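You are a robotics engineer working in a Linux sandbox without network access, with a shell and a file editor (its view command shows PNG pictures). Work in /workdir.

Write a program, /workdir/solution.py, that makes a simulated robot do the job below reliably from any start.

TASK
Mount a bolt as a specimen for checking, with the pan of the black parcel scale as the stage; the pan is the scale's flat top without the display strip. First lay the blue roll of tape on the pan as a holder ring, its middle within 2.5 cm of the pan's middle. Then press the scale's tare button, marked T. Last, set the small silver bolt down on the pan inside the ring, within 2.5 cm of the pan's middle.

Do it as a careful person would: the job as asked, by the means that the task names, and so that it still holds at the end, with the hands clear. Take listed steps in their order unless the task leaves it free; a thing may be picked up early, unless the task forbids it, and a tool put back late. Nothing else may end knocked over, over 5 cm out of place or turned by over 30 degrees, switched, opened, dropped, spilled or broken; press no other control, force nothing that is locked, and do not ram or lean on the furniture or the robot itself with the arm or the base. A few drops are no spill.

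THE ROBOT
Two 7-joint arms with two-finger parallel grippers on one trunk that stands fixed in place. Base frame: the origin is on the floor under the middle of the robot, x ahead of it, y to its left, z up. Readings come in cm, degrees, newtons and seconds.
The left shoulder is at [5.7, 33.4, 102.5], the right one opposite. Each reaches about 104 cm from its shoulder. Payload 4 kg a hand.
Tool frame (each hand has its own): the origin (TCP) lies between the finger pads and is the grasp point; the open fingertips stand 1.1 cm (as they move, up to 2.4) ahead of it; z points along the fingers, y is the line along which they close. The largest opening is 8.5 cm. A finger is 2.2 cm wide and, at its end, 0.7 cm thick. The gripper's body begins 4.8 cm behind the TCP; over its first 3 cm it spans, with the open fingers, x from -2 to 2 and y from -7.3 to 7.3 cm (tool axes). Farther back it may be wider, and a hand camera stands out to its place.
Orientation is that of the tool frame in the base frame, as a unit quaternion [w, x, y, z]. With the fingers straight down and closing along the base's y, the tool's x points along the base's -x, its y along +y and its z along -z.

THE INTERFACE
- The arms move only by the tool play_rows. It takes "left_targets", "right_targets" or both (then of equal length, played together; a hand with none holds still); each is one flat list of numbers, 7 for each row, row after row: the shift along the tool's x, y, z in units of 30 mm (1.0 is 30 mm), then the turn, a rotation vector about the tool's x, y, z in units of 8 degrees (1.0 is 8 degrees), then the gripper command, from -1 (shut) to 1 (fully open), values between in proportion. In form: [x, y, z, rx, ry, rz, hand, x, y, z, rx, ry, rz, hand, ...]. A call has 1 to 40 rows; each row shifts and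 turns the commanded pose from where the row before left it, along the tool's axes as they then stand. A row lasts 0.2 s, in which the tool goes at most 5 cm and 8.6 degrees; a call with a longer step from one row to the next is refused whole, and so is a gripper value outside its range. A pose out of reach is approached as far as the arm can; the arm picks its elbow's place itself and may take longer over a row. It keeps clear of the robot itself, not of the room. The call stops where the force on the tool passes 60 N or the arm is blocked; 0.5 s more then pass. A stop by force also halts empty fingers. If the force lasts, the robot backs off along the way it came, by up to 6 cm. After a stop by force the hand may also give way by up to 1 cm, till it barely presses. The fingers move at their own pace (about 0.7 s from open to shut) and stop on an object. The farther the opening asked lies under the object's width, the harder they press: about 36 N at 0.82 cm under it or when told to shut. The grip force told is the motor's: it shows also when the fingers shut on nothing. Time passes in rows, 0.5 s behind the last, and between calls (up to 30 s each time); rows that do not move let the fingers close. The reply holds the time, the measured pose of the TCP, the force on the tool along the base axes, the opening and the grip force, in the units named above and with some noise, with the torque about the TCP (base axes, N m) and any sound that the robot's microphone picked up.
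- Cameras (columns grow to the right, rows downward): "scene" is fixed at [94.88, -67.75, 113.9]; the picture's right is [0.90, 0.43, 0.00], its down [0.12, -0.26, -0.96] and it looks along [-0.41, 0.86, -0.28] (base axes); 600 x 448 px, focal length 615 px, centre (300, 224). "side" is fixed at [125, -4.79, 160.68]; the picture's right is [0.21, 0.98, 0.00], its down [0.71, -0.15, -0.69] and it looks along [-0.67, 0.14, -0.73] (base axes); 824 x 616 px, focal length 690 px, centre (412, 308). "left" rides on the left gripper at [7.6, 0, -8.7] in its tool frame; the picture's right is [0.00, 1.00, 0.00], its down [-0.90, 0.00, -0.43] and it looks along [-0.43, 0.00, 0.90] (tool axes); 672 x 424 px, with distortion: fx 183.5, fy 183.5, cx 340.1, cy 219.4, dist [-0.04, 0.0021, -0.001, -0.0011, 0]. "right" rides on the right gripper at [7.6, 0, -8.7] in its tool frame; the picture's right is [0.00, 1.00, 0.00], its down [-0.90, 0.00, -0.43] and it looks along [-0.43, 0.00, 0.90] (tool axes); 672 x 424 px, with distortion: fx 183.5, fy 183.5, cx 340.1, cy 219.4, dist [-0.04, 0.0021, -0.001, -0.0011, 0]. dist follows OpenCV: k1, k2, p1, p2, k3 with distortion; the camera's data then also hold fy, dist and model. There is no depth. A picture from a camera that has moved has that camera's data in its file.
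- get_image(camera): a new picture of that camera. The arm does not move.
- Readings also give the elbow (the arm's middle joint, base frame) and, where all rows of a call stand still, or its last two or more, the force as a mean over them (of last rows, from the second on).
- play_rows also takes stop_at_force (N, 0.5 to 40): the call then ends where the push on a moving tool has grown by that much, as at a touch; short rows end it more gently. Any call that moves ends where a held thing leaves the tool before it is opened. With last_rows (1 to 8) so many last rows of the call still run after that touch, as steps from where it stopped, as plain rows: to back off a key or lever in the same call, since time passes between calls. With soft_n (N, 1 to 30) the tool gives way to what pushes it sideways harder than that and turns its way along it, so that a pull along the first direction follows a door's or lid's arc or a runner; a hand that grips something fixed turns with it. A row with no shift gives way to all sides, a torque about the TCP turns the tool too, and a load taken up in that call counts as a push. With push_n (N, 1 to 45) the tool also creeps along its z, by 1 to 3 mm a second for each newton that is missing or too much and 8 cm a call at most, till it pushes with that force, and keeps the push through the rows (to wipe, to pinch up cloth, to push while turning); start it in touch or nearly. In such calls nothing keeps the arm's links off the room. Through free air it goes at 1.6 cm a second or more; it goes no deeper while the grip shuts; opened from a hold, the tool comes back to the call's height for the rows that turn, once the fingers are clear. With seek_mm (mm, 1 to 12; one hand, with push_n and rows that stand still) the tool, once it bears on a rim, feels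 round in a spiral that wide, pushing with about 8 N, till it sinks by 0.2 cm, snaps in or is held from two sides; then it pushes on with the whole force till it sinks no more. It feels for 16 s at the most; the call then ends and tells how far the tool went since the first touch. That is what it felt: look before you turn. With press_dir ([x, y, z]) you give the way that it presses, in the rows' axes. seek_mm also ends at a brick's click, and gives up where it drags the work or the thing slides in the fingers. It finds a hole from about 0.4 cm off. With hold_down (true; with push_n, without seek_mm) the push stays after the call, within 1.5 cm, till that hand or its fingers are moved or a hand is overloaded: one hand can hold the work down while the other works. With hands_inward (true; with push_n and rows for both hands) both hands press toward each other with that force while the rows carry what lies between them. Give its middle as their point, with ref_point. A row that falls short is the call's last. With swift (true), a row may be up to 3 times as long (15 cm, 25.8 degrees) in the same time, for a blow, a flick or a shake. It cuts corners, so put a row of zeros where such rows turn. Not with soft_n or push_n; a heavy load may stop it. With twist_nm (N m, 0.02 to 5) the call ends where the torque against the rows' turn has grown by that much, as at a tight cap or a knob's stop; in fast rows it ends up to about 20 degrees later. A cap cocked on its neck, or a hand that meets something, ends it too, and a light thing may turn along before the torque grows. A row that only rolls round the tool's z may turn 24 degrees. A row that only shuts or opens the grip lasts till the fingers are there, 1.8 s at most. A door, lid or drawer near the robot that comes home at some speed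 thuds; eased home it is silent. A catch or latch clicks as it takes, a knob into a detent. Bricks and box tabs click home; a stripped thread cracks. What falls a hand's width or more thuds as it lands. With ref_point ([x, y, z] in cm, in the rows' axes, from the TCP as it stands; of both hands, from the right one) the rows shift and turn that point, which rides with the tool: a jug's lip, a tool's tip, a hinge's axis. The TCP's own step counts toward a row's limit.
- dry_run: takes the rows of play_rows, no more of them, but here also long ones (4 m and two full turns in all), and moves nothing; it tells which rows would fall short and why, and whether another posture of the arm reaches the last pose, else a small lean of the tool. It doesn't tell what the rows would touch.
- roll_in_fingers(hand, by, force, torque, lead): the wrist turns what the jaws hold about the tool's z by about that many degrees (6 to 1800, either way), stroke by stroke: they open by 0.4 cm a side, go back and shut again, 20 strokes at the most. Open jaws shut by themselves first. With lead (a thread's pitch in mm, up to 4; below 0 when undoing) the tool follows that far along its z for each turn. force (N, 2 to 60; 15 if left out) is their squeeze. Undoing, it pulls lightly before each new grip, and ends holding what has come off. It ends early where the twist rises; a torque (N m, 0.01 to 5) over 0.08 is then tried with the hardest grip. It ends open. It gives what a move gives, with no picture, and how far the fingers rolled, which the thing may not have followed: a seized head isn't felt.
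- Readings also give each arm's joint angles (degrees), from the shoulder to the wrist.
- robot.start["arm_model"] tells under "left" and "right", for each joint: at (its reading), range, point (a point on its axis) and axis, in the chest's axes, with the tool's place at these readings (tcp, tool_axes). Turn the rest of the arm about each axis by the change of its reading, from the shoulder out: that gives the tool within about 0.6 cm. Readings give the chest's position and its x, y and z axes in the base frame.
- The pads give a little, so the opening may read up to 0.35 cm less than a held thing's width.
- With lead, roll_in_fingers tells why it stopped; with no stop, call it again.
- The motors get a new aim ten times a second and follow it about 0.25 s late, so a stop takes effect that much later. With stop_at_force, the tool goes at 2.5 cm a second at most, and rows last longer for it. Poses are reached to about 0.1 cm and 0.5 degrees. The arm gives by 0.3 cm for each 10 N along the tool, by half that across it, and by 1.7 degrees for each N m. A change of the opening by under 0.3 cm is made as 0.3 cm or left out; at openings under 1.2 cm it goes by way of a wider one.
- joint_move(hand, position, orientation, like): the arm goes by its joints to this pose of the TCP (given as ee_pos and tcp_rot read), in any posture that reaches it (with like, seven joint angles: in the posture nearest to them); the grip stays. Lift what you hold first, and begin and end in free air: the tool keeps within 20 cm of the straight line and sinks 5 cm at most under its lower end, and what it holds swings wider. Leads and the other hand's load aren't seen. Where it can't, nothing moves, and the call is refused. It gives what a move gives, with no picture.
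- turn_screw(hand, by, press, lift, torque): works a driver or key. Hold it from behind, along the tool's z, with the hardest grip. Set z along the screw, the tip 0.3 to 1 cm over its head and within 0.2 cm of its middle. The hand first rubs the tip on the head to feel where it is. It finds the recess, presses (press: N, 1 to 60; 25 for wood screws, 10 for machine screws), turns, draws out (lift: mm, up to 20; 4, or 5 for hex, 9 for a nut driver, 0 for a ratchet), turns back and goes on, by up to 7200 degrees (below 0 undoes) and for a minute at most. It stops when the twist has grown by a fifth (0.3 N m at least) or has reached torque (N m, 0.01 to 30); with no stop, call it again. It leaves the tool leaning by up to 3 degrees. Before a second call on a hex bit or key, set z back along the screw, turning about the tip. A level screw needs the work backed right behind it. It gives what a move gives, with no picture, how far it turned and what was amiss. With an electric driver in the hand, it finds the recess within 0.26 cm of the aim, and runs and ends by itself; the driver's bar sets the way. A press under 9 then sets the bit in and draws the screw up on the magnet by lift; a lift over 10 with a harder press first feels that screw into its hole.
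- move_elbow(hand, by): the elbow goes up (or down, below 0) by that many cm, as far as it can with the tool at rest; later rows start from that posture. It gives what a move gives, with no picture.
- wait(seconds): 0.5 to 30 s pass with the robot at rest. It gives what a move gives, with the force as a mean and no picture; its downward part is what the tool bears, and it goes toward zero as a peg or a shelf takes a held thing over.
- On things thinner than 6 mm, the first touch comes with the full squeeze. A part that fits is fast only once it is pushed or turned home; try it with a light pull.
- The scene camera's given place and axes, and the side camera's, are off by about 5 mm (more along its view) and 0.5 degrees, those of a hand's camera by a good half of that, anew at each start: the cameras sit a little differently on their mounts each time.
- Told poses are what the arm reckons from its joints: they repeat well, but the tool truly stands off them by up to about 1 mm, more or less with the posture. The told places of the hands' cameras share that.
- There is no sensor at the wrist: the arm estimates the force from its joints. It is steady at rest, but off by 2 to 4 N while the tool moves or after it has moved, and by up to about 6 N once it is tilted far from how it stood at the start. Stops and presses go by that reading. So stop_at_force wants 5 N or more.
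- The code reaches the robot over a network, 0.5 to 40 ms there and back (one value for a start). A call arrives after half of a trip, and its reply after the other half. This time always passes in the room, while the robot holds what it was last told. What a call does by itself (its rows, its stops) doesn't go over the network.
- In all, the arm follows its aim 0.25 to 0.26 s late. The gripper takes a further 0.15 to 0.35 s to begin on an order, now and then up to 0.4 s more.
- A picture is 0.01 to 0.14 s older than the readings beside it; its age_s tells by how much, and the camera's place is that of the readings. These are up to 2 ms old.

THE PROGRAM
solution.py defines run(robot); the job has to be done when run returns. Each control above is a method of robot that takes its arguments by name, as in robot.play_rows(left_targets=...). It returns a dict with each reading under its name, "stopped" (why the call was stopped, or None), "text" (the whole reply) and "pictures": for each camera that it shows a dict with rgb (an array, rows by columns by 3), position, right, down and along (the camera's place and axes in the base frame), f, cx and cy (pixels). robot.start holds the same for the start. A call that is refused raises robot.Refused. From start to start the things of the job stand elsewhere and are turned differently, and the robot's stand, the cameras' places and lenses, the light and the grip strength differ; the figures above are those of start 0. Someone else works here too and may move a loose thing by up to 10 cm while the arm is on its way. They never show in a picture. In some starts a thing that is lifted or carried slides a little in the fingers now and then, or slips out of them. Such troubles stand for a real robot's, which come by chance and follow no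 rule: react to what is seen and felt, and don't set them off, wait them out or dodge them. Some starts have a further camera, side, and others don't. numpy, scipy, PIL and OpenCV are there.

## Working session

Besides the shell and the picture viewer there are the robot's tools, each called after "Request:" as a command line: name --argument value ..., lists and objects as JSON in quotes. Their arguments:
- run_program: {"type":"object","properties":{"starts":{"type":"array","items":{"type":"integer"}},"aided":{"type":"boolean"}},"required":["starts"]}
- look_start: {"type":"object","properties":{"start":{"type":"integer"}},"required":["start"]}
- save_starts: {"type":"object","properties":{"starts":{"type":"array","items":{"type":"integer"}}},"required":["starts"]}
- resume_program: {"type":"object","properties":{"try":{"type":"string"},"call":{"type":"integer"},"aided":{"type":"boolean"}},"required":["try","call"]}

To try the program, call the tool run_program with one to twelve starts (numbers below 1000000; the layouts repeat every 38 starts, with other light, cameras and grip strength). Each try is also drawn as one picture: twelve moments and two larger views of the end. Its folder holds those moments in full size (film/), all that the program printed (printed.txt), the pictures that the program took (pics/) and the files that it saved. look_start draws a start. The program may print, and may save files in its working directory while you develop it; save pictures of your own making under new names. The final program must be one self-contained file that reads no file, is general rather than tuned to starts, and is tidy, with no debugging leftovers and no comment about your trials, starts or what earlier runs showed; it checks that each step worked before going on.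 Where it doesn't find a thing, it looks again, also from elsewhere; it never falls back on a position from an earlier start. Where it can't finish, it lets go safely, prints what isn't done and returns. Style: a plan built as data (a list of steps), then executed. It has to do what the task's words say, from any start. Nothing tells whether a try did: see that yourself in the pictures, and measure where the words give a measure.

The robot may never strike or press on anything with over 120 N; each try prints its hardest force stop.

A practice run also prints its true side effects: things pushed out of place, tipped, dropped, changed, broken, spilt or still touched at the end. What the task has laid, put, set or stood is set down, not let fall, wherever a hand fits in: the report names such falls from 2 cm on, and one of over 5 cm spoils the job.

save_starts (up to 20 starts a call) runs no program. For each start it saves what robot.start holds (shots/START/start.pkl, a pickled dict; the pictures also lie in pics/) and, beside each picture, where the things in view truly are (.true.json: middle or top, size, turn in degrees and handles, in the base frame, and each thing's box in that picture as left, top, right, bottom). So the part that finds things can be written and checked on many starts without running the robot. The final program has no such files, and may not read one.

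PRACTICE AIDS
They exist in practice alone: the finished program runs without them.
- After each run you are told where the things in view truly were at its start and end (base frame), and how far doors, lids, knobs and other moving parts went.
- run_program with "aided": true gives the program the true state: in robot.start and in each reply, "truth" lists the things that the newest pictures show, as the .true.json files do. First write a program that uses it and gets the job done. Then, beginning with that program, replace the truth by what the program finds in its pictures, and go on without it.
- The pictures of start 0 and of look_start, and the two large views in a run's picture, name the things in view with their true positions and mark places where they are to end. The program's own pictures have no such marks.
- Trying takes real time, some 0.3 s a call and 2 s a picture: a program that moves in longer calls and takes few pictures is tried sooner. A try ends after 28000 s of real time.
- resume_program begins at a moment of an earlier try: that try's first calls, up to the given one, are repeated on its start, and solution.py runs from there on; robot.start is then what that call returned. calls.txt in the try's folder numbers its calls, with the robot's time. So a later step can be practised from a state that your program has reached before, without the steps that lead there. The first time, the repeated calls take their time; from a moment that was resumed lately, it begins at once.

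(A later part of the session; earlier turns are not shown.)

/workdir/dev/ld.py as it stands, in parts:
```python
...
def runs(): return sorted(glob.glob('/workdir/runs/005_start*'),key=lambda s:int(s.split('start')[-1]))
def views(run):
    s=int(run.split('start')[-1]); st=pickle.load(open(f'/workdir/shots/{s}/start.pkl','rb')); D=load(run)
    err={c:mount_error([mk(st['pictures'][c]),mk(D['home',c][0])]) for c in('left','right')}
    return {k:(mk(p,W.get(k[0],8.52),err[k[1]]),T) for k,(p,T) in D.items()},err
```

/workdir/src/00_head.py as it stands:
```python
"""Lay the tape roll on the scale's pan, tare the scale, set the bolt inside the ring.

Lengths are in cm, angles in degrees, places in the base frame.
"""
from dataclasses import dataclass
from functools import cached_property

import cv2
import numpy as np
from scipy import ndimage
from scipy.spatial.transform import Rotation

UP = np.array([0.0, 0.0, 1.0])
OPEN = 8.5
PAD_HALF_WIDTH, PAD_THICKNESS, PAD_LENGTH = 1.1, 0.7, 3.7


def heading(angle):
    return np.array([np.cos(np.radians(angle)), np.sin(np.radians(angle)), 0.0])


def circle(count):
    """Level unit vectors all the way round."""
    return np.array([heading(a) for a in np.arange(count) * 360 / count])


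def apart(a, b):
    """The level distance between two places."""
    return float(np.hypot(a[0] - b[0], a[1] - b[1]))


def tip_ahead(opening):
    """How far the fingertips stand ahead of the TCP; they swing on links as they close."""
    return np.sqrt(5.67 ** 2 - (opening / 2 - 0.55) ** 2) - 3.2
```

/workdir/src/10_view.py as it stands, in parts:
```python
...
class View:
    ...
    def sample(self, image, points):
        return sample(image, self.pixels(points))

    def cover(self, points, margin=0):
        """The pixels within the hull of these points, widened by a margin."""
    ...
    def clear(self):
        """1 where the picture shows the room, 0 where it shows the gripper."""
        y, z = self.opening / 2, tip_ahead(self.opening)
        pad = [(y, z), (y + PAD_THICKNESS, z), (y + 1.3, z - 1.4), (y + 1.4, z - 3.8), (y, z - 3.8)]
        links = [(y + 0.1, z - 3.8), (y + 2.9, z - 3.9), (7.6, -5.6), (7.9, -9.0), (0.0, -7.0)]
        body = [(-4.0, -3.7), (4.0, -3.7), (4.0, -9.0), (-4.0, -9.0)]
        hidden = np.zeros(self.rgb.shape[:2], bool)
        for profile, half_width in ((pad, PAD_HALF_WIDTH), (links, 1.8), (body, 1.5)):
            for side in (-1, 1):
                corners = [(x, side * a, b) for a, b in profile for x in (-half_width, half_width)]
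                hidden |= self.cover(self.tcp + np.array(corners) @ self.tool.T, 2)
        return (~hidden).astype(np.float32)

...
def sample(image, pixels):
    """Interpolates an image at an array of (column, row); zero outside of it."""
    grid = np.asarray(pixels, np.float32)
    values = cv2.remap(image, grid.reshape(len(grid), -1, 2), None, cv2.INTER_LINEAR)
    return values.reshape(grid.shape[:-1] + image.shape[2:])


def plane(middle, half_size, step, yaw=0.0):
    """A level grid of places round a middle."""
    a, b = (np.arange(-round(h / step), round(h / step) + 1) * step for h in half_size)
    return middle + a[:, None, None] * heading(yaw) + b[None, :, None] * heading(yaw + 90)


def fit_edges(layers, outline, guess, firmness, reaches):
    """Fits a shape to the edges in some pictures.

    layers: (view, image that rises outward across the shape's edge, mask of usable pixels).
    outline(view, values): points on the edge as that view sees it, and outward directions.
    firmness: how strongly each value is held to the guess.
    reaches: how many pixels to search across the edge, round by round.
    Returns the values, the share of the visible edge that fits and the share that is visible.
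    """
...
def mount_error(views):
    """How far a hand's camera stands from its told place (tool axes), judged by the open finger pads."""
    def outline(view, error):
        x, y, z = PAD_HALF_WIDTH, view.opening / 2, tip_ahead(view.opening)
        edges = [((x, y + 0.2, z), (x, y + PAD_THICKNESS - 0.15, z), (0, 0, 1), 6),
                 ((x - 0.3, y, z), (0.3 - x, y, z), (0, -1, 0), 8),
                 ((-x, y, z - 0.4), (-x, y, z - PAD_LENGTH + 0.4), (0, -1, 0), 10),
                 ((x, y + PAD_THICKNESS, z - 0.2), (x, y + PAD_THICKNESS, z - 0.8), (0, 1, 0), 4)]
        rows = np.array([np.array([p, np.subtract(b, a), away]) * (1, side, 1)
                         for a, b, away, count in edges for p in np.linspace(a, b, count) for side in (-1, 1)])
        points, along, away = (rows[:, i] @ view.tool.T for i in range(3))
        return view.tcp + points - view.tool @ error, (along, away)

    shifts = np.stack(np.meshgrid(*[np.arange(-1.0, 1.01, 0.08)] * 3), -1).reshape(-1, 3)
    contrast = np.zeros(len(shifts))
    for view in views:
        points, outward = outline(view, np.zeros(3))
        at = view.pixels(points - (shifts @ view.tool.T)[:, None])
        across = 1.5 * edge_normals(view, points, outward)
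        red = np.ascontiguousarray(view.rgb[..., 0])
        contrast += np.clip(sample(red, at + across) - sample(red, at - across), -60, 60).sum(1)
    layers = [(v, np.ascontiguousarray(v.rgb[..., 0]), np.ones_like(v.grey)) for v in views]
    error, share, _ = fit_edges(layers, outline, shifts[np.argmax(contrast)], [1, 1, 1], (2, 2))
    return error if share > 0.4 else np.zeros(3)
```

```bash
cd /workdir && cat > src/20_things.py <<'EOF'


# ---------------------------------------------------------------- the ring

@dataclass
class Ring:
    """The roll of tape, given by the middle of its top face and that face's slopes."""
    top: np.ndarray
    slope: np.ndarray

    OUTER, CORE, HOLE, HEIGHT = 5.6, 4.1, 3.8, 2.5

    @property
    def axes(self):
        return Rotation.from_rotvec([self.slope[1], -self.slope[0], 0]).as_matrix()

    @property
    def foot(self):
        return self.top - self.HEIGHT * self.axes[:, 2]

    @property
    def lean(self):
        return float(np.degrees(np.hypot(*self.slope)))

    def rim(self, radius, down=0.0):
        return self.top + (circle(48) * radius - down * UP) @ self.axes.T

    def hides(self, view):
        """The pixels that show the roll."""
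        body = view.cover(np.vstack([self.rim(self.OUTER), self.rim(self.OUTER, self.HEIGHT)]), 2)
        hole = view.cover(self.rim(self.HOLE - 0.2)) & view.cover(self.rim(self.HOLE - 0.2, self.HEIGHT))
        return body & ~hole

    def depth(self, points):
        """How deep these points lie in the roll; below zero outside of it."""
        local = (points - self.top) @ self.axes
        radius = np.hypot(local[:, 0], local[:, 1])
        return np.minimum.reduce([self.OUTER - radius, radius - self.HOLE, -local[:, 2]])


def fit_ring(views, guess, levels=(), reaches=(6, 3, 2, 2)):
    """Fits the edges of the blue top face. A roll that rests flat on one of the levels is set on it."""
    def outline(view, values):
        ring = Ring(values[:3], values[3:])
        spokes = circle(48) @ ring.axes.T
        sight = view.position - guess.top
        beyond = spokes[circle(48) @ sight - Ring.OUTER < 0.1 * sight[2]]
        away = np.vstack([-spokes, beyond])
        points = ring.top + np.vstack([spokes * Ring.CORE, beyond * Ring.OUTER])
        return points, (np.cross(ring.axes[:, 2], away), away)

    layers = [(v, v.warm, v.clear) for v in views]
    values, share, visible = fit_edges(layers, outline, [*guess.top, *guess.slope], [1, 1, 2, 300, 300], reaches)
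    if share < 0.7 or visible < 0.25:
        return None
    for level in levels:
        if abs(values[2] - Ring.HEIGHT - level) < 0.6:
            sight = values[:3] - views[0].position
            top = values[:3] + sight * (level + Ring.HEIGHT - values[2]) / sight[2]
            flat, flat_share, _ = fit_edges(layers, outline, [*top, 0, 0], [1, 1, 1e7, 1e9, 1e9], (2, 2))
            if flat_share > share - 0.1 and np.degrees(np.hypot(*values[3:])) < 6:
                return Ring(flat[:3], np.zeros(2))
    return Ring(values[:3], values[3:])


def find_ring(views, levels):
    """Searches the whole table for a blue ring."""
    step = 0.4
    radius = np.linalg.norm(plane(np.zeros(3), (7.2, 7.2), step), axis=-1)
    zones = [(4.3 < radius) & (radius < 5.4), radius < 3.2, (6.2 < radius) & (radius < 7.2)]
    candidates = []
    for view in views:
        for level in levels:
            grid = plane(REACH_MIDDLE + (level + Ring.HEIGHT) * UP, REACH_HALF_SIZE, step)
            usable = view.sample(view.clear, grid)
            blue = np.clip(-view.sample(view.warm, grid) / 50, 0, 1) * usable
            band, hole, around = (zone_mean(blue, usable, zone) for zone in zones)
            score = np.nan_to_num(band - hole - 0.5 * around, nan=-1)
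            candidates += [(score[i], grid[i]) for i in peaks(score, 9, 0.2)[:2]]
    for _, top in sorted(candidates, key=lambda c: -c[0])[:6]:
        ring = fit_ring(views, Ring(top, np.zeros(2)), levels, (9, 6, 4, 3, 2, 2))
        if ring:
            return ring
    return None


# ---------------------------------------------------------------- the scale

@dataclass
class Scale:
    """The scale, given by the middle of its top and the heading from its display to its far end."""
    top: np.ndarray
    yaw: float

    HALF_LENGTH, HALF_WIDTH, CORNER, RIM, HEIGHT = 10.95, 8.45, 2.0, 0.3, 1.8
    STRIP, BUTTON_HEIGHT = 3.6, 0.3
    DISPLAY_AT, DISPLAY_HALF_SIZE = -8.6, (1.25, 3.1)
    LOGO_AT, LOGO_HALF_SIZE = 9.1, (0.6, 2.3)

    def at(self, along, across=0.0):
        return self.top + along * heading(self.yaw) + across * heading(self.yaw + 90)

    @property
    def pan(self):
        return self.at(self.STRIP / 2)

    @property
    def table(self):
        return self.top[2] - self.HEIGHT

    def inside(self, points):
        """How far within the outline these points lie, seen from above; below zero outside of it."""
        local = np.abs((points - self.top) @ np.array([heading(self.yaw), heading(self.yaw + 90)]).T)
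        beyond = local - (self.HALF_LENGTH - self.CORNER, self.HALF_WIDTH - self.CORNER)
        return self.CORNER - np.linalg.norm(np.maximum(beyond, 0), axis=-1) - np.minimum(beyond.max(-1), 0)

    def depth(self, points):
        return np.minimum(self.inside(points), self.top[2] - points[:, 2])

    def edge(self):
        """Points round the top's outline, and the outward direction at each."""
        long, wide = self.HALF_LENGTH - self.CORNER, self.HALF_WIDTH - self.CORNER
        corners = [self.at(long, -wide), self.at(long, wide), self.at(-long, wide), self.at(-long, -wide)]
        pairs = []
        for k in range(4):
            end = corners[(k + 1) % 4]
            pairs += [(p, heading(self.yaw + 90 * k)) for p in np.linspace(corners[k], end, 14)]
            pairs += [(end, heading(self.yaw + 90 * k + turn)) for turn in (22.5, 45, 67.5)]
        points, away = map(np.array, zip(*pairs))
        return points + self.CORNER * away, away


def fit_scale(views, guess, ring=None, reaches=(5, 3, 2), height_firmness=1.0):
    """Fits the scale's outline against the table."""
    sides = guess.edge()

    def outline(view, values):
        points, away = Scale(values[:3], values[3]).edge()
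        facing = ((view.position - sides[0]) * sides[1]).sum(1) > 0
        return points - Scale.RIM * UP * facing[:, None], (np.cross(UP, away), away)

    layers = [(v, v.warm, v.clear * ~ring.hides(v) if ring else v.clear) for v in views]
    values, share, visible = fit_edges(layers, outline, [*guess.top, guess.yaw], [5, 5, height_firmness, 1], reaches)
    return Scale(values[:3], values[3]) if share > 0.7 and visible > 0.3 else None


def table_height(views):
    """The level at which the pictures from two places agree best."""
    def agreement(height):
        grid = plane(REACH_MIDDLE + height * UP, REACH_HALF_SIZE, 0.8)
        both = np.all([v.sample(v.clear, grid) > 0.99 for v in views], axis=0)
        first, second = (v.sample(v.tint, grid) for v in views)
        first, second = ((image - cv2.blur(image, (15, 15)))[both] for image in (first, second))
        return first @ second / (np.linalg.norm(first) * np.linalg.norm(second) + 1e-6)

    return max(np.arange(60.0, 98.0, 0.5), key=agreement)


def find_scale(views, table, ring=None):
    """Searches the whole table for the scale's shape, in any heading, and for its display."""
    step = 0.6
    grid = plane(REACH_MIDDLE + (table + Scale.HEIGHT) * UP, REACH_HALF_SIZE, step)
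    usable = sum(v.sample(v.clear, grid) for v in views)
    wood = sum(v.sample(v.clear * (v.tint > WOOD_TINT), grid) for v in views)
    patch = plane(np.zeros(3), (15, 15), step)
    candidates = []
    for yaw in np.arange(0.0, 180.0, 6.0):
        inside = Scale(np.zeros(3), yaw).inside(patch)
        within, around = (zone_mean(wood, usable, (low < inside) & (inside < high)) for low, high in ((0.3, 4), (-2.5, -0.5)))
        score = np.nan_to_num(around - within, nan=-1)
        candidates += [(score[i], grid[i], yaw) for i in peaks(score, 9, 0.45)[:1]]
    for _, top, yaw in sorted(candidates, key=lambda c: -c[0])[:6]:
        fitted = fit_scale(views, Scale(top, yaw), ring, (8, 5, 3, 2, 2))
        if fitted:
            either_way = [fitted, Scale(fitted.top, fitted.yaw - 180)]
            contrasts = [max(display_contrast(v, s) for v in views) for s in either_way]
            if max(contrasts) > 15:
                return either_way[np.argmax(contrasts)]
    return None


def display_patch(view, scale, margin):
    """The display as seen from straight above, 0.1 cm a pixel, or None if it isn't all in view."""
    grid = plane(scale.at(Scale.DISPLAY_AT), np.add(Scale.DISPLAY_HALF_SIZE, margin), 0.1, scale.yaw)
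    return view.sample(view.grey, grid) if view.sample(view.clear, grid).min() > 0.99 else None


def display_contrast(view, scale):
    """How much lighter the display's ends and long sides are than the casing beside them."""
    patch = display_patch(view, scale, 0.6)
    if patch is None:
        return 0.0
    return min(np.median(side[9:12, 12:-12]) - np.median(side[:3, 12:-12]) for side in (patch, patch[::-1], patch.T, patch.T[::-1]))


def reading_width(view, scale):
    """How wide the writing on the display is, or None if it can't be made out."""
    patch = display_patch(view, scale, -0.25)
    if patch is None:
        return None
    paper = ndimage.grey_closing(patch, size=(1, 17))
    ink = np.sort(1 - patch / np.maximum(paper, 1), axis=0)[-8:].mean(0)
    if ink.max() < 0.15:
        return None
    return 0.1 * np.ptp(np.flatnonzero(ink > 0.5 * ink.max()))


def find_button(view, scale):
    """The top of the button that is marked T, looked for all along the display strip."""
    step = 0.06
    grid = plane(scale.at(Scale.DISPLAY_AT) + Scale.BUTTON_HEIGHT * UP, (1.6, Scale.HALF_WIDTH - 0.8), step, scale.yaw)
    up, across = np.abs(plane(np.zeros(3), (0.6, 0.6), step) - (0.0, 0, 0)).transpose(2, 0, 1)[:2]
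    along = plane(np.zeros(3), (0.6, 0.6), step)[..., 0]
    letter = (up < 0.45) & ((across < 0.1) | ((along > 0.27) & (across < 0.38)))
    blur = 0.8 * np.linalg.norm(scale.at(Scale.DISPLAY_AT) - view.position) / view.focal[0] / step
    template = cv2.GaussianBlur(letter.astype(np.float32), (0, 0), blur)
    picture = view.sample(view.grey, grid)
    match = correlate(picture, template, cv2.TM_CCOEFF_NORMED)
    brightness = correlate(picture, template, cv2.TM_CCOEFF) / (template.size * template.var())
    beside_display = np.abs((grid - scale.top) @ heading(scale.yaw + 90)) > Scale.DISPLAY_HALF_SIZE[1] + 1
    match *= beside_display & (brightness > 30) & (view.sample(view.clear, grid) > 0.99)
    best = np.unravel_index(np.argmax(match), match.shape)
    LOG.append((match[best],brightness[best]))
    return grid[best] if match[best] > 0.6 else None
EOF
python - <<'EOF'
import re
p='/workdir/src/00_head.py'; s=open(p).read()
s=s.replace("PAD_HALF_WIDTH, PAD_THICKNESS, PAD_LENGTH = 1.1, 0.7, 3.7\n","""PAD_HALF_WIDTH, PAD_THICKNESS, PAD_LENGTH = 1.1, 0.7, 3.7
PAD_SHOWS_AT = np.array([-0.06, 0.0, -0.2])  # the pads' rounded edges show this far from their corners
REACH_MIDDLE, REACH_HALF_SIZE = np.array([72.0, 0.0, 0.0]), (36, 54)  # the area that is searched
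WOOD_TINT = 0.2
""")
open(p,'w').write(s)
p='/workdir/src/10_view.py'; s=open(p).read()
s=s.replace('''def fit_edges(''','''def correlate(image, template, method=cv2.TM_CCORR):
    """Template matching, with the result at the template's middle."""
    rows, columns = (n // 2 for n in template.shape)
    padded = cv2.copyMakeBorder(image.astype(np.float32), rows, rows, columns, columns, cv2.BORDER_CONSTANT)
    return cv2.matchTemplate(padded, template.astype(np.float32), method)


def zone_mean(image, usable, zone):
    """The mean over a zone round each place; nan where too little of that zone is usable."""
    count = correlate(usable, zone)
    return correlate(image, zone) / np.where(count > 0.35 * zone.sum(), count, np.nan)


def peaks(score, spacing, least):
    """The local maxima, best first."""
    found = np.argwhere((score == ndimage.maximum_filter(score, spacing)) & (score > least))
    return sorted(map(tuple, found), key=lambda i: -score[i])


def fit_edges(''')
s=s.replace("""        points, along, away = (rows[:, i] @ view.tool.T for i in range(3))
        return view.tcp + points - view.tool @ error, (along, away)""","""        points, along, away = (rows[:, i] @ view.tool.T for i in range(3))
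        return view.tcp + points + view.tool @ (PAD_SHOWS_AT - error), (along, away)""")
s=s.replace("np.arange(-1.0, 1.01, 0.08)","np.arange(-0.9, 0.91, 0.1)")
open(p,'w').write(s)
EOF
cat > dev/t3.py <<'EOF'
LOG=[]
exec(open('/workdir/dev/ld.py').read())
import time
np.set_printoptions(suppress=True,linewidth=200,precision=2)
for run in runs():
    V,err=views(run); t0=time.time()
    home=[V['home',c][0] for c in('left','right')]; T={**V['home','left'][1],**V['home','right'][1]}
    z=table_height(home); t1=time.time()
    ring=find_ring(home,[z,z+1.8]); t2=time.time()
    sc=find_scale(home,z,ring); t3=time.time()
    tr=lambda T:np.array(T['masking tape']['centre'])+[0,0,1.27]
    print(run[-7:],z,'ring',ring and ring.top-tr(T),'scale',sc and (sc.pan-T['parcel scale pan']['top'],round(sc.yaw,1)),np.diff([t0,t1,t2,t3]))
    for (tag,cam),(v,T) in V.items():
        if 'masking tape' not in T or 'parcel scale pan' not in T: continue
        lv=[sc.table,sc.top[2]]
        r=find_ring([v],lv) if tag not in('tapelift','tapeover') else fit_ring([v],Ring(tr(T)+[.3,.3,.3],np.zeros(2)))
        s=fit_scale([v],sc,r)
        LOG.clear(); b=find_button(v,s or sc); w=reading_width(v,s or sc)
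        print('   ',tag.ljust(9),cam[0],'ring',r and (r.top-tr(T)),r and round(r.lean),T['masking tape']['tilt'],'scale',s and s.pan-T['parcel scale pan']['top'],s and round(s.yaw,1),'btn',None if b is None else (b-(np.array(T['parcel scale pan']['top'])+[-10.4,-5.5,.3]))[:2],np.array(LOG[0]),'w',w and round(w,1),'dc',round(display_contrast(v,s or sc)))
EOF
python dev/t3.py > v/t3.txt; head -62 v/t3.txt
```

```text
_start0 81.0 ring [-0.02  0.    0.03] scale (array([-0.06, -0.02, -0.01]), np.float64(0.2)) [0.14 0.07 0.08]
    home      l ring [ 0.13 -0.01  0.02] 0 0 scale [-0.03  0.08  0.15] 0.2 btn [-0.08 -0.03] [  0.96 258.3 ] w 2.9 dc 106
    home      r ring [-0.24 -0.07  0.02] 0 0 scale [-0.05  0.1  -0.21] 0.3 btn [-0.08  0.14] [  0.97 265.84] w 2.9 dc 103
    tapeview  l ring [-0.05  0.06  0.02] 0 0 scale [-0.08  0.14  0.13] 0.2 btn [-0.07  0.03] [  0.96 192.54] w 2.8 dc 92
    tape2     l ring [-0.08 -0.02  0.02] 0 0 scale [-0.05  0.05  0.09] 0.3 btn [-0.08 -0.09] [  0.96 184.63] w 2.8 dc 87
    tapelift  l ring [-0.12  0.02  0.16] 1 1 scale [-0.02  0.    0.11] 0.4 btn [-0.05 -0.14] [  0.96 175.96] w 2.9 dc 83
    tapeover  l ring [-0.13  0.18  0.15] 4 4 scale [-0.06  0.04  0.09] 0.1 btn None [ 0.   23.79] w None dc 0
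    tapeset   l ring [0.04 0.01 0.02] 0 0 scale [-0.08  0.11  0.09] 0.2 btn [-0.01  0.06] [  0.95 126.37] w 4.6 dc 82
    btn       r ring [-0.08  0.07  0.02] 0 0 scale [-0.07  0.06 -0.05] 0.2 btn [0.01 0.06] [  0.95 172.95] w 4.5 dc 85
    btn4      r ring [-0.08  0.05  0.02] 0 0 scale [-0.06  0.04 -0.07] 0.2 btn [0.03 0.04] [  0.94 170.01] w 2.8 dc 94
    bolt      r ring None None 0 scale [-0.03  0.22 -0.2 ] 0.1 btn [0.1  0.25] [  0.94 192.97] w 2.9 dc 100
    bolt2     r ring [-0.14  0.02  0.02] 0 0 scale [-0.08  0.13 -0.12] 0.4 btn [-0.09  0.09] [  0.94 196.33] w 2.9 dc 97
    boltlift  r ring [-0.13 -0.01  0.02] 0 0 scale [-0.06  0.07 -0.14] 0.3 btn [-0.1   0.06] [  0.97 209.78] w 2.9 dc 78
    boltover  r ring [-0.01 -0.05  0.02] 0 0 scale [ 0.   -0.05 -0.06] 0.2 btn None [ 0.   13.95] w None dc 0
    boltset   r ring [-0.04  0.04  0.02] 0 0 scale [-0.01  0.04 -0.07] 0.2 btn [0.01 0.03] [  0.95 174.12] w 2.7 dc 81
_start1 81.0 ring [-0.    0.05  0.22] scale (array([0.02, 0.16, 0.06]), np.float64(0.1)) [0.14 0.06 0.08]
    home      l ring [0.11 0.05 0.09] 0 0 scale [ 0.06  0.05 -0.12] -0.1 btn [ 0.05 -0.01] [  0.95 267.61] w 2.9 dc 127
    home      r ring [-0.01  0.21  0.09] 0 0 scale [0.09 0.19 0.05] 0.3 btn [-0.12  0.23] [  0.92 291.44] w 2.8 dc 114
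    tapeview  l ring [-0.   -0.06  0.09] 0 0 scale [-0.06 -0.14 -0.18] -0.2 btn [-0.02 -0.19] [  0.95 233.13] w 2.8 dc 107
    tape2     l ring [ 0.01 -0.03  0.09] 0 0 scale [-0.04 -0.05 -0.12] -0.0 btn [-0.1  -0.13] [  0.96 198.06] w 2.8 dc 88
    tapelift  l ring [-0.03  0.02 -0.01] 1 1 scale [-0.03 -0.04 -0.17] -0.1 btn [-0.1  -0.16] [  0.95 189.36] w 4.4 dc 87
    tapeover  l ring [-0.03 -0.    0.04] 0 0 scale [-0.01 -0.03 -0.07] -0.1 btn None [ 0.   24.69] w None dc 0
    tapeset   l ring [-0.01 -0.01  0.09] 0 0 scale [ 0.   -0.01 -0.09] -0.1 btn [ 0.05 -0.02] [  0.95 181.5 ] w 4.6 dc 115
    btn       r ring [-0.02  0.24  0.4 ] 0 0 scale [0.   0.22 0.25] 0.4 btn [0.1  0.26] [  0.92 172.37] w 4.5 dc 93
    btn4      r ring [-0.04  0.27  0.37] 0 0 scale [0.   0.22 0.23] 0.3 btn [0.04 0.26] [  0.91 175.18] w 2.8 dc 96
    bolt      r ring [ 0.73  2.21 -1.15] 3 0 scale [-0.03  0.37  0.03] 0.2 btn [0.05 0.37] [  0.92 239.62] w 2.9 dc 110
    bolt2     r ring [-0.05  0.19  0.29] 0 0 scale [0.01 0.22 0.14] 0.5 btn [-0.    0.18] [  0.96 216.83] w 2.8 dc 40
    boltlift  r ring [0.01 0.4  0.09] 0 0 scale [0.03 0.21 0.12] 0.4 btn [0.01 0.18] [  0.97 217.87] w 2.8 dc 44
    boltover  r ring None None 0 scale [0.06 0.14 0.13] 0.3 btn None [ 0.   11.21] w None dc 0
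    boltset   r ring [0.13 0.25 0.09] 0 0 scale [0.05 0.16 0.2 ] 0.3 btn [0.08 0.15] [  0.94 191.42] w 2.7 dc 44
_start2 80.5 ring [ 0.2  -0.14 -0.02] scale (array([ 0.08, -0.18, -0.08]), np.float64(-0.1)) [0.14 0.07 0.08]
    home      l ring [ 0.19 -0.16 -0.05] 0 0 scale [-0.05 -0.13 -0.02] -0.2 btn [-0.12 -0.18] [  0.95 407.69] w 2.8 dc 148
    home      r ring [ 0.23 -0.13 -0.05] 0 0 scale [ 0.13 -0.23 -0.01] -0.0 btn [ 0.07 -0.12] [  0.93 313.3 ] w 2.8 dc 117
    tapeview  l ring [ 0.11 -0.1  -0.05] 0 0 scale [-0.05 -0.07  0.05] -0.2 btn [-0.01 -0.11] [  0.95 272.67] w 2.8 dc 124
    tape2     l ring [ 0.04 -0.11 -0.05] 0 0 scale [-0.05 -0.04  0.  ] -0.1 btn [-0.12 -0.17] [  0.95 251.31] w 2.9 dc 114
    tapelift  l ring [-0.01 -0.04  0.1 ] 1 1 scale [-0.04 -0.08  0.02] -0.1 btn [-0.1  -0.21] [  0.95 242.96] w 2.8 dc 112
    tapeover  l ring [-0.05 -0.02  0.06] 1 0 scale [ 0.   -0.07  0.05] -0.1 btn None [ 0.   31.72] w None dc 0
    tapeset   l ring [ 0.21 -0.14 -0.05] 0 0 scale [-0.02 -0.08  0.05] -0.1 btn [ 0.03 -0.08] [  0.95 157.72] w 4.7 dc 99
    btn       r ring [ 0.11  0.05 -0.05] 0 0 scale [ 0.   -0.06 -0.  ] -0.1 btn [0.05 0.  ] [  0.89 205.99] w 4.5 dc 115
    btn4      r ring [ 0.12  0.05 -0.05] 0 0 scale [ 0.01 -0.05 -0.01] -0.1 btn [0.06 0.01] [  0.9  210.99] w 2.8 dc 116
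    bolt      r ring None None 0 scale [ 0.04  0.18 -0.22] -0.2 btn [0.15 0.25] [  0.88 243.88] w 2.8 dc 128
    bolt2     r ring [ 0.11  0.16 -0.05] 0 0 scale [ 0.08  0.07 -0.08] 0.2 btn [0.04 0.07] [  0.91 226.45] w 2.8 dc 122
    boltlift  r ring [ 0.08  0.08 -0.05] 0 0 scale [ 0.07  0.02 -0.12] 0.1 btn [0.02 0.04] [  0.95 225.09] w 2.9 dc 100
    boltover  r ring [ 0.08  0.03 -0.05] 0 0 scale [ 0.02 -0.03  0.  ] -0.1 btn None [ 0.   19.39] w None dc 0
    boltset   r ring [ 0.13  0.02 -0.05] 0 0 scale [ 0.03 -0.06 -0.02] -0.1 btn [ 0.03 -0.01] [  0.92 198.78] w 2.7 dc 88
_start7 80.5 ring [-0.02  0.    0.22] scale (array([-0.01,  0.07, -0.01]), np.float64(0.2)) [0.14 0.07 0.08]
    home      l ring [ 0.02 -0.07  0.02] 0 0 scale [ 0.01 -0.05 -0.17] 0.1 btn [-0.1  -0.16] [  0.96 273.24] w 3.0 dc 99
    home      r ring [0.03 0.24 0.02] 0 0 scale [0.01 0.07 0.01] 0.2 btn [-0.33  0.14] [  0.9  263.53] w 2.9 dc 116
    tapeview  l ring [ 0.02 -0.09  0.02] 0 0 scale [ 0.02 -0.01 -0.02] 0.1 btn [ 0.03 -0.12] [  0.96 234.61] w 2.8 dc 113
    tape2     l ring [ 0.04 -0.11  0.02] 0 0 scale [0.08 0.14 0.04] 0.3 btn None [  0.57 119.15] w 4.4 dc 85
    tapelift  l ring [ 0.02 -0.    0.06] 0 0 scale [0.11 0.14 0.  ] 0.2 btn [ 0.07 -0.04] [  0.95 198.1 ] w 4.4 dc 83
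    tapeover  l ring None None 0 scale [-0.02 -0.13 -0.05] 0.1 btn None [ 0.38 30.98] w None dc 0
    tapeset   l ring [-0.09 -0.03  0.02] 0 0 scale [-0.05 -0.05 -0.16] 0.2 btn [-0.03 -0.1 ] [  0.91 148.59] w 2.8 dc 94
    btn       r ring [-0.02  0.41  0.02] 0 0 scale [-0.03  0.09  0.05] 0.1 btn [0.03 0.12] [  0.94 205.1 ] w 2.8 dc 106
    btn4      r ring [-0.    0.28  0.02] 0 0 scale [-0.02  0.01  0.02] 0.1 btn [0.05 0.04] [  0.94 214.48] w 2.8 dc 111
    bolt      r ring None None 0 scale [-0.01  0.19 -0.1 ] -0.1 btn [0.04 0.19] [  0.89 221.18] w 2.8 dc 109
    bolt2     r ring None None 0 scale [-0.02  0.12 -0.08] 0.4 btn [-0.05  0.1 ] [  0.95 225.05] w 2.9 dc 115
    boltlift  r ring None None 0 scale [ 0.    0.09 -0.05] 0.2 btn [0.02 0.08] [  0.96 257.88] w 2.9 dc 126
    boltover  r ring [-0.1   0.09  0.02] 0 0 scale [ 0.01  0.02 -0.13] 0.1 btn None [ 0.36 33.52] w None dc 0
    boltset   r ring [-0.07  0.21  0.02] 0 0 scale [-0.    0.07 -0.04] 0.1 btn [0.01 0.09] [  0.93 195.29] w 2.7 dc 32
start11 80.5 ring [0.   0.07 0.12] scale (array([ 0.03,  0.09, -0.15]), np.float64(0.1)) [0.14 0.07 0.08]
    home      l ring [ 0.02 -0.02 -0.12] 0 0 scale [ 0.03  0.02 -0.25] 0.2 btn [-0.07 -0.16] [  0.97 317.5 ] w 2.9 dc 97
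```

```bash
cd /workdir && python - <<'EOF'
import re
for l in open('v/t3.txt'):
    if not l.startswith(' '): print(l.rstrip()); continue
    nums=[[float(x) for x in m.split()] for m in re.findall(r'\[([^\]]*)\]',l)]
    bad=any(max(map(abs,n))>0.35 for n in nums if len(n)==3) or 'scale None' in l or ('ring None' in l and ' bolt ' not in l) or (re.search(r'w (4|3\.[2-9]|[01]|None)',l) and not re.search('tapeset|btn  |over',l)) or ('btn None' in l and 'over' not in l)
    if bad: print(l.rstrip())
EOF
cat > dev/t4.py <<'EOF'
exec(open('/workdir/dev/ld.py').read())
ims=[]
for run,k in (('1','tapelift'),('7','tape2'),('1','bolt'),('1','boltover'),('0','bolt2'),('0','tapeview')):
    V,_=views('/workdir/runs/005_start'+run); v=[V[q][0] for q in V if q[0]==k][0]
    im=np.clip((v.rgb/255)**0.6*255,0,255).astype(np.uint8)[:,:,::-1].copy()
    c,_=cv2.findContours((v.clear<.5).astype(np.uint8),cv2.RETR_LIST,cv2.CHAIN_APPROX_NONE); cv2.drawContours(im,c,-1,(0,255,0),1); ims.append(im)
cv2.imwrite('v/o.png',np.vstack([np.hstack(ims[:3]),np.hstack(ims[3:])]))
EOF
python dev/t4.py
```

```text
_start0 81.0 ring [-0.02  0.    0.03] scale (array([-0.06, -0.02, -0.01]), np.float64(0.2)) [0.14 0.07 0.08]
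_start1 81.0 ring [-0.    0.05  0.22] scale (array([0.02, 0.16, 0.06]), np.float64(0.1)) [0.14 0.06 0.08]
    tapelift  l ring [-0.03  0.02 -0.01] 1 1 scale [-0.03 -0.04 -0.17] -0.1 btn [-0.1  -0.16] [  0.95 189.36] w 4.4 dc 87
    btn       r ring [-0.02  0.24  0.4 ] 0 0 scale [0.   0.22 0.25] 0.4 btn [0.1  0.26] [  0.92 172.37] w 4.5 dc 93
    btn4      r ring [-0.04  0.27  0.37] 0 0 scale [0.   0.22 0.23] 0.3 btn [0.04 0.26] [  0.91 175.18] w 2.8 dc 96
    bolt      r ring [ 0.73  2.21 -1.15] 3 0 scale [-0.03  0.37  0.03] 0.2 btn [0.05 0.37] [  0.92 239.62] w 2.9 dc 110
    boltlift  r ring [0.01 0.4  0.09] 0 0 scale [0.03 0.21 0.12] 0.4 btn [0.01 0.18] [  0.97 217.87] w 2.8 dc 44
    boltover  r ring None None 0 scale [0.06 0.14 0.13] 0.3 btn None [ 0.   11.21] w None dc 0
_start2 80.5 ring [ 0.2  -0.14 -0.02] scale (array([ 0.08, -0.18, -0.08]), np.float64(-0.1)) [0.14 0.07 0.08]
_start7 80.5 ring [-0.02  0.    0.22] scale (array([-0.01,  0.07, -0.01]), np.float64(0.2)) [0.14 0.07 0.08]
    tape2     l ring [ 0.04 -0.11  0.02] 0 0 scale [0.08 0.14 0.04] 0.3 btn None [  0.57 119.15] w 4.4 dc 85
    tapelift  l ring [ 0.02 -0.    0.06] 0 0 scale [0.11 0.14 0.  ] 0.2 btn [ 0.07 -0.04] [  0.95 198.1 ] w 4.4 dc 83
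    tapeover  l ring None None 0 scale [-0.02 -0.13 -0.05] 0.1 btn None [ 0.38 30.98] w None dc 0
    btn       r ring [-0.02  0.41  0.02] 0 0 scale [-0.03  0.09  0.05] 0.1 btn [0.03 0.12] [  0.94 205.1 ] w 2.8 dc 106
    bolt2     r ring None None 0 scale [-0.02  0.12 -0.08] 0.4 btn [-0.05  0.1 ] [  0.95 225.05] w 2.9 dc 115
    boltlift  r ring None None 0 scale [ 0.    0.09 -0.05] 0.2 btn [0.02 0.08] [  0.96 257.88] w 2.9 dc 126
start11 80.5 ring [0.   0.07 0.12] scale (array([ 0.03,  0.09, -0.15]), np.float64(0.1)) [0.14 0.07 0.08]
start15 80.5 ring [ 0.07 -0.15  0.2 ] scale (array([-0.03, -0.15,  0.06]), np.float64(-0.3)) [0.15 0.07 0.08]
    bolt      r ring None None 0 scale [ 0.1   0.05 -0.17] -0.4 btn [0.18 0.16] [  0.89 182.69] w None dc 0
start17 81.0 ring [ 0.08 -0.07  0.21] scale (array([ 0.02, -0.08, -0.02]), np.float64(-0.2)) [0.14 0.06 0.09]
start21 80.0 ring [-0.16  0.11  0.03] scale (array([-0.13,  0.15, -0.3 ]), np.float64(0.1)) [0.14 0.07 0.08]
    home      l ring [-0.07 -0.06 -0.27] 0 0 scale [-0.12 -0.01 -0.46] 0.3 btn [-0.21 -0.27] [  0.97 252.3 ] w 4.5 dc 86
    home      r ring [-0.03  0.42 -0.27] 0 0 scale [-0.09  0.15 -0.28] -0.0 btn [-0.15  0.25] [  0.87 236.6 ] w 2.8 dc 113
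    tape2     l ring [-0.02 -0.05  0.04] 0 0 scale [-0.07 -0.04 -0.25] 0.3 btn [-0.1  -0.23] [  0.95 222.65] w 4.4 dc 90
    tapelift  l ring [-0.05 -0.   -0.06] 0 0 scale [-0.06 -0.05 -0.29] 0.2 btn [-0.1  -0.28] [  0.96 201.76] w 4.4 dc 79
start27 80.5 ring [ 0.02 -0.07  0.05] scale (array([-0.  , -0.07, -0.14]), np.float64(-0.1)) [0.14 0.07 0.08]
    home      l ring [ 0.02 -0.15 -0.11] 0 0 scale [-0.04 -0.12 -0.2 ] -0.2 btn [-0.18 -0.22] [  0.96 215.66] w 4.4 dc 96
    tape2     l ring [-0.08 -0.08 -0.11] 0 0 scale [-0.12 -0.02 -0.13] 0.0 btn [-0.36  0.43] [ 0.66 99.6 ] w 4.5 dc 66
start28 80.5 ring [-0.07 -0.07  0.12] scale (array([-0.06,  0.04, -0.14]), np.float64(-0.1)) [0.14 0.07 0.08]
    home      l ring [-0.07 -0.06 -0.11] 0 0 scale [-0.29 -0.18 -0.56] -0.6 btn [-0.47 -0.22] [  0.95 141.38] w 2.9 dc 82
    tapeview  l ring [-0.2  -0.19 -0.11] 0 0 scale [-0.45 -0.26 -0.32] -0.6 btn [-0.51 -0.29] [  0.95 180.54] w 2.9 dc 104
    tape2     l ring [-0.17 -0.07 -0.11] 0 0 scale [-0.45 -0.09 -0.27] -0.5 btn [-0.56 -0.2 ] [  0.96 141.48] w 4.5 dc 57
    tapelift  l ring [-0.2  -0.04 -0.14] 1 0 scale [-0.45 -0.15 -0.25] -0.1 btn [-0.58 -0.2 ] [  0.96 150.81] w 2.8 dc 79
start33 80.0 ring [-0.07  0.27 -0.26] scale (array([-0.05,  0.25, -0.55]), np.float64(0.1)) [0.13 0.08 0.08]
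    home      l ring [ 0.18  0.17 -0.52] 0 0 scale [-0.05  0.28 -0.57] 0.3 btn [-0.02  0.15] [  0.93 361.35] w 4.4 dc 104
    home      r ring [-0.66 -0.44  0.41] 2 0 scale [-0.25  0.09 -0.3 ] 0.0 btn [-0.18  0.19] [  0.98 287.15] w 2.9 dc 99
    tapelift  l ring [ 0.    0.01 -0.1 ] 1 1 scale [ 0.04  0.04 -0.31] 0.4 btn [ 0.02 -0.18] [  0.96 231.15] w 4.4 dc 102
    bolt      r ring [-0.17  0.21 -0.01] 0 0 scale [-0.14  0.36 -0.27] 0.0 btn [-0.01  0.4 ] [  0.95 221.7 ] w 2.9 dc 119
start37 80.5 ring [ 0.   -0.18 -0.28] scale (array([-0.16, -0.28, -0.3 ]), np.float64(-0.2)) [0.14 0.06 0.08]
    home      r ring [-0.   -0.24 -0.27] 0 0 scale [ 0.06 -0.11 -0.53] -0.3 btn [-0.02  0.1 ] [  0.95 254.09] w 2.9 dc 100
    bolt      r ring [ 0.1  -0.06 -0.27] 0 0 scale [ 0.12  0.06 -0.49] -0.4 btn [0.2  0.23] [  0.93 213.71] w 2.9 dc 108
```

View /workdir/v/o.png

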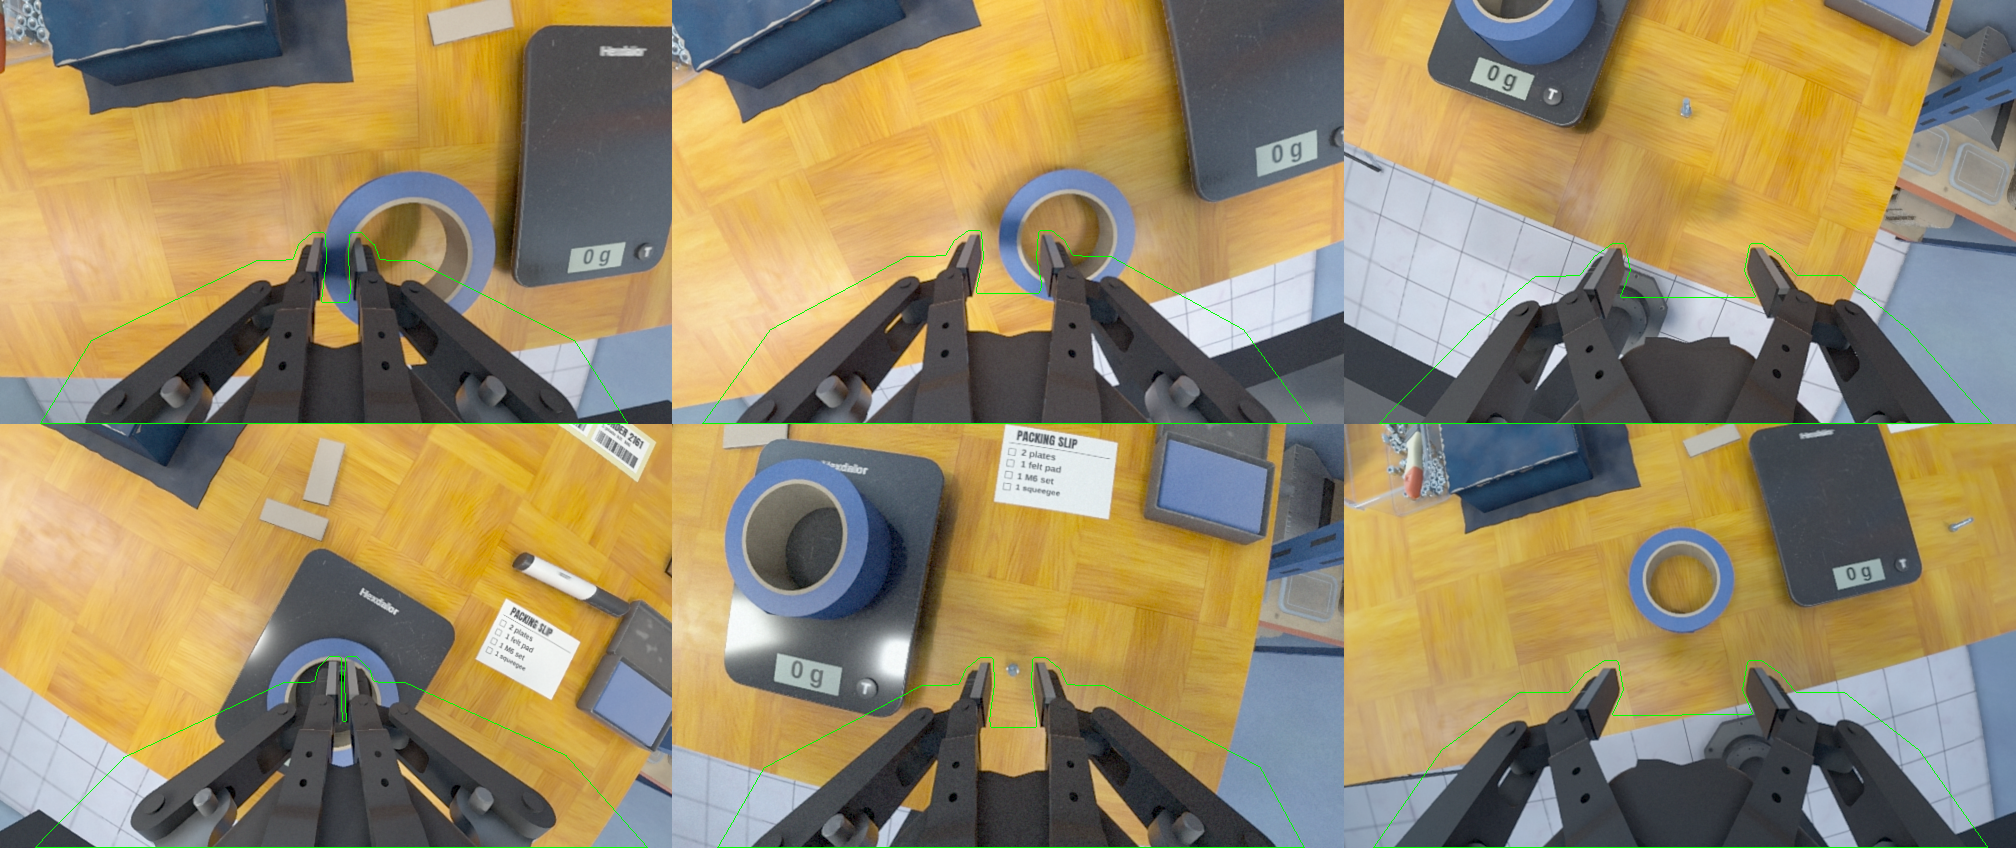

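```bash
cd /workdir && python - <<'EOF'
p='/workdir/src/10_view.py'; s=open(p).read()
old=s[s.index("        pad = [(y, z)"):s.index("        hidden = np.zeros")]
new="""        pad = [(y, z), (y + PAD_THICKNESS, z), (y + 1.2, z - 1.4), (y + 1.3, z - 3.8), (y, z - 3.8)]
        links = [(y, z - 3.8), (y + 2.8, z - 4.1), (7.3, -6.6), (7.3, -9.0), (0.0, -7.0)]
        body = [(0.0, -4.8), (4.0, -4.8), (4.0, -9.0), (0.0, -9.0)]
"""
s=s.replace(old,new).replace("((pad, PAD_HALF_WIDTH), (links, 1.8), (body, 1.5))","((pad, PAD_HALF_WIDTH), (links, 1.3), (body, 1.8))")
open(p,'w').write(s)
EOF
python dev/t4.py
```

```text
(no output)
```

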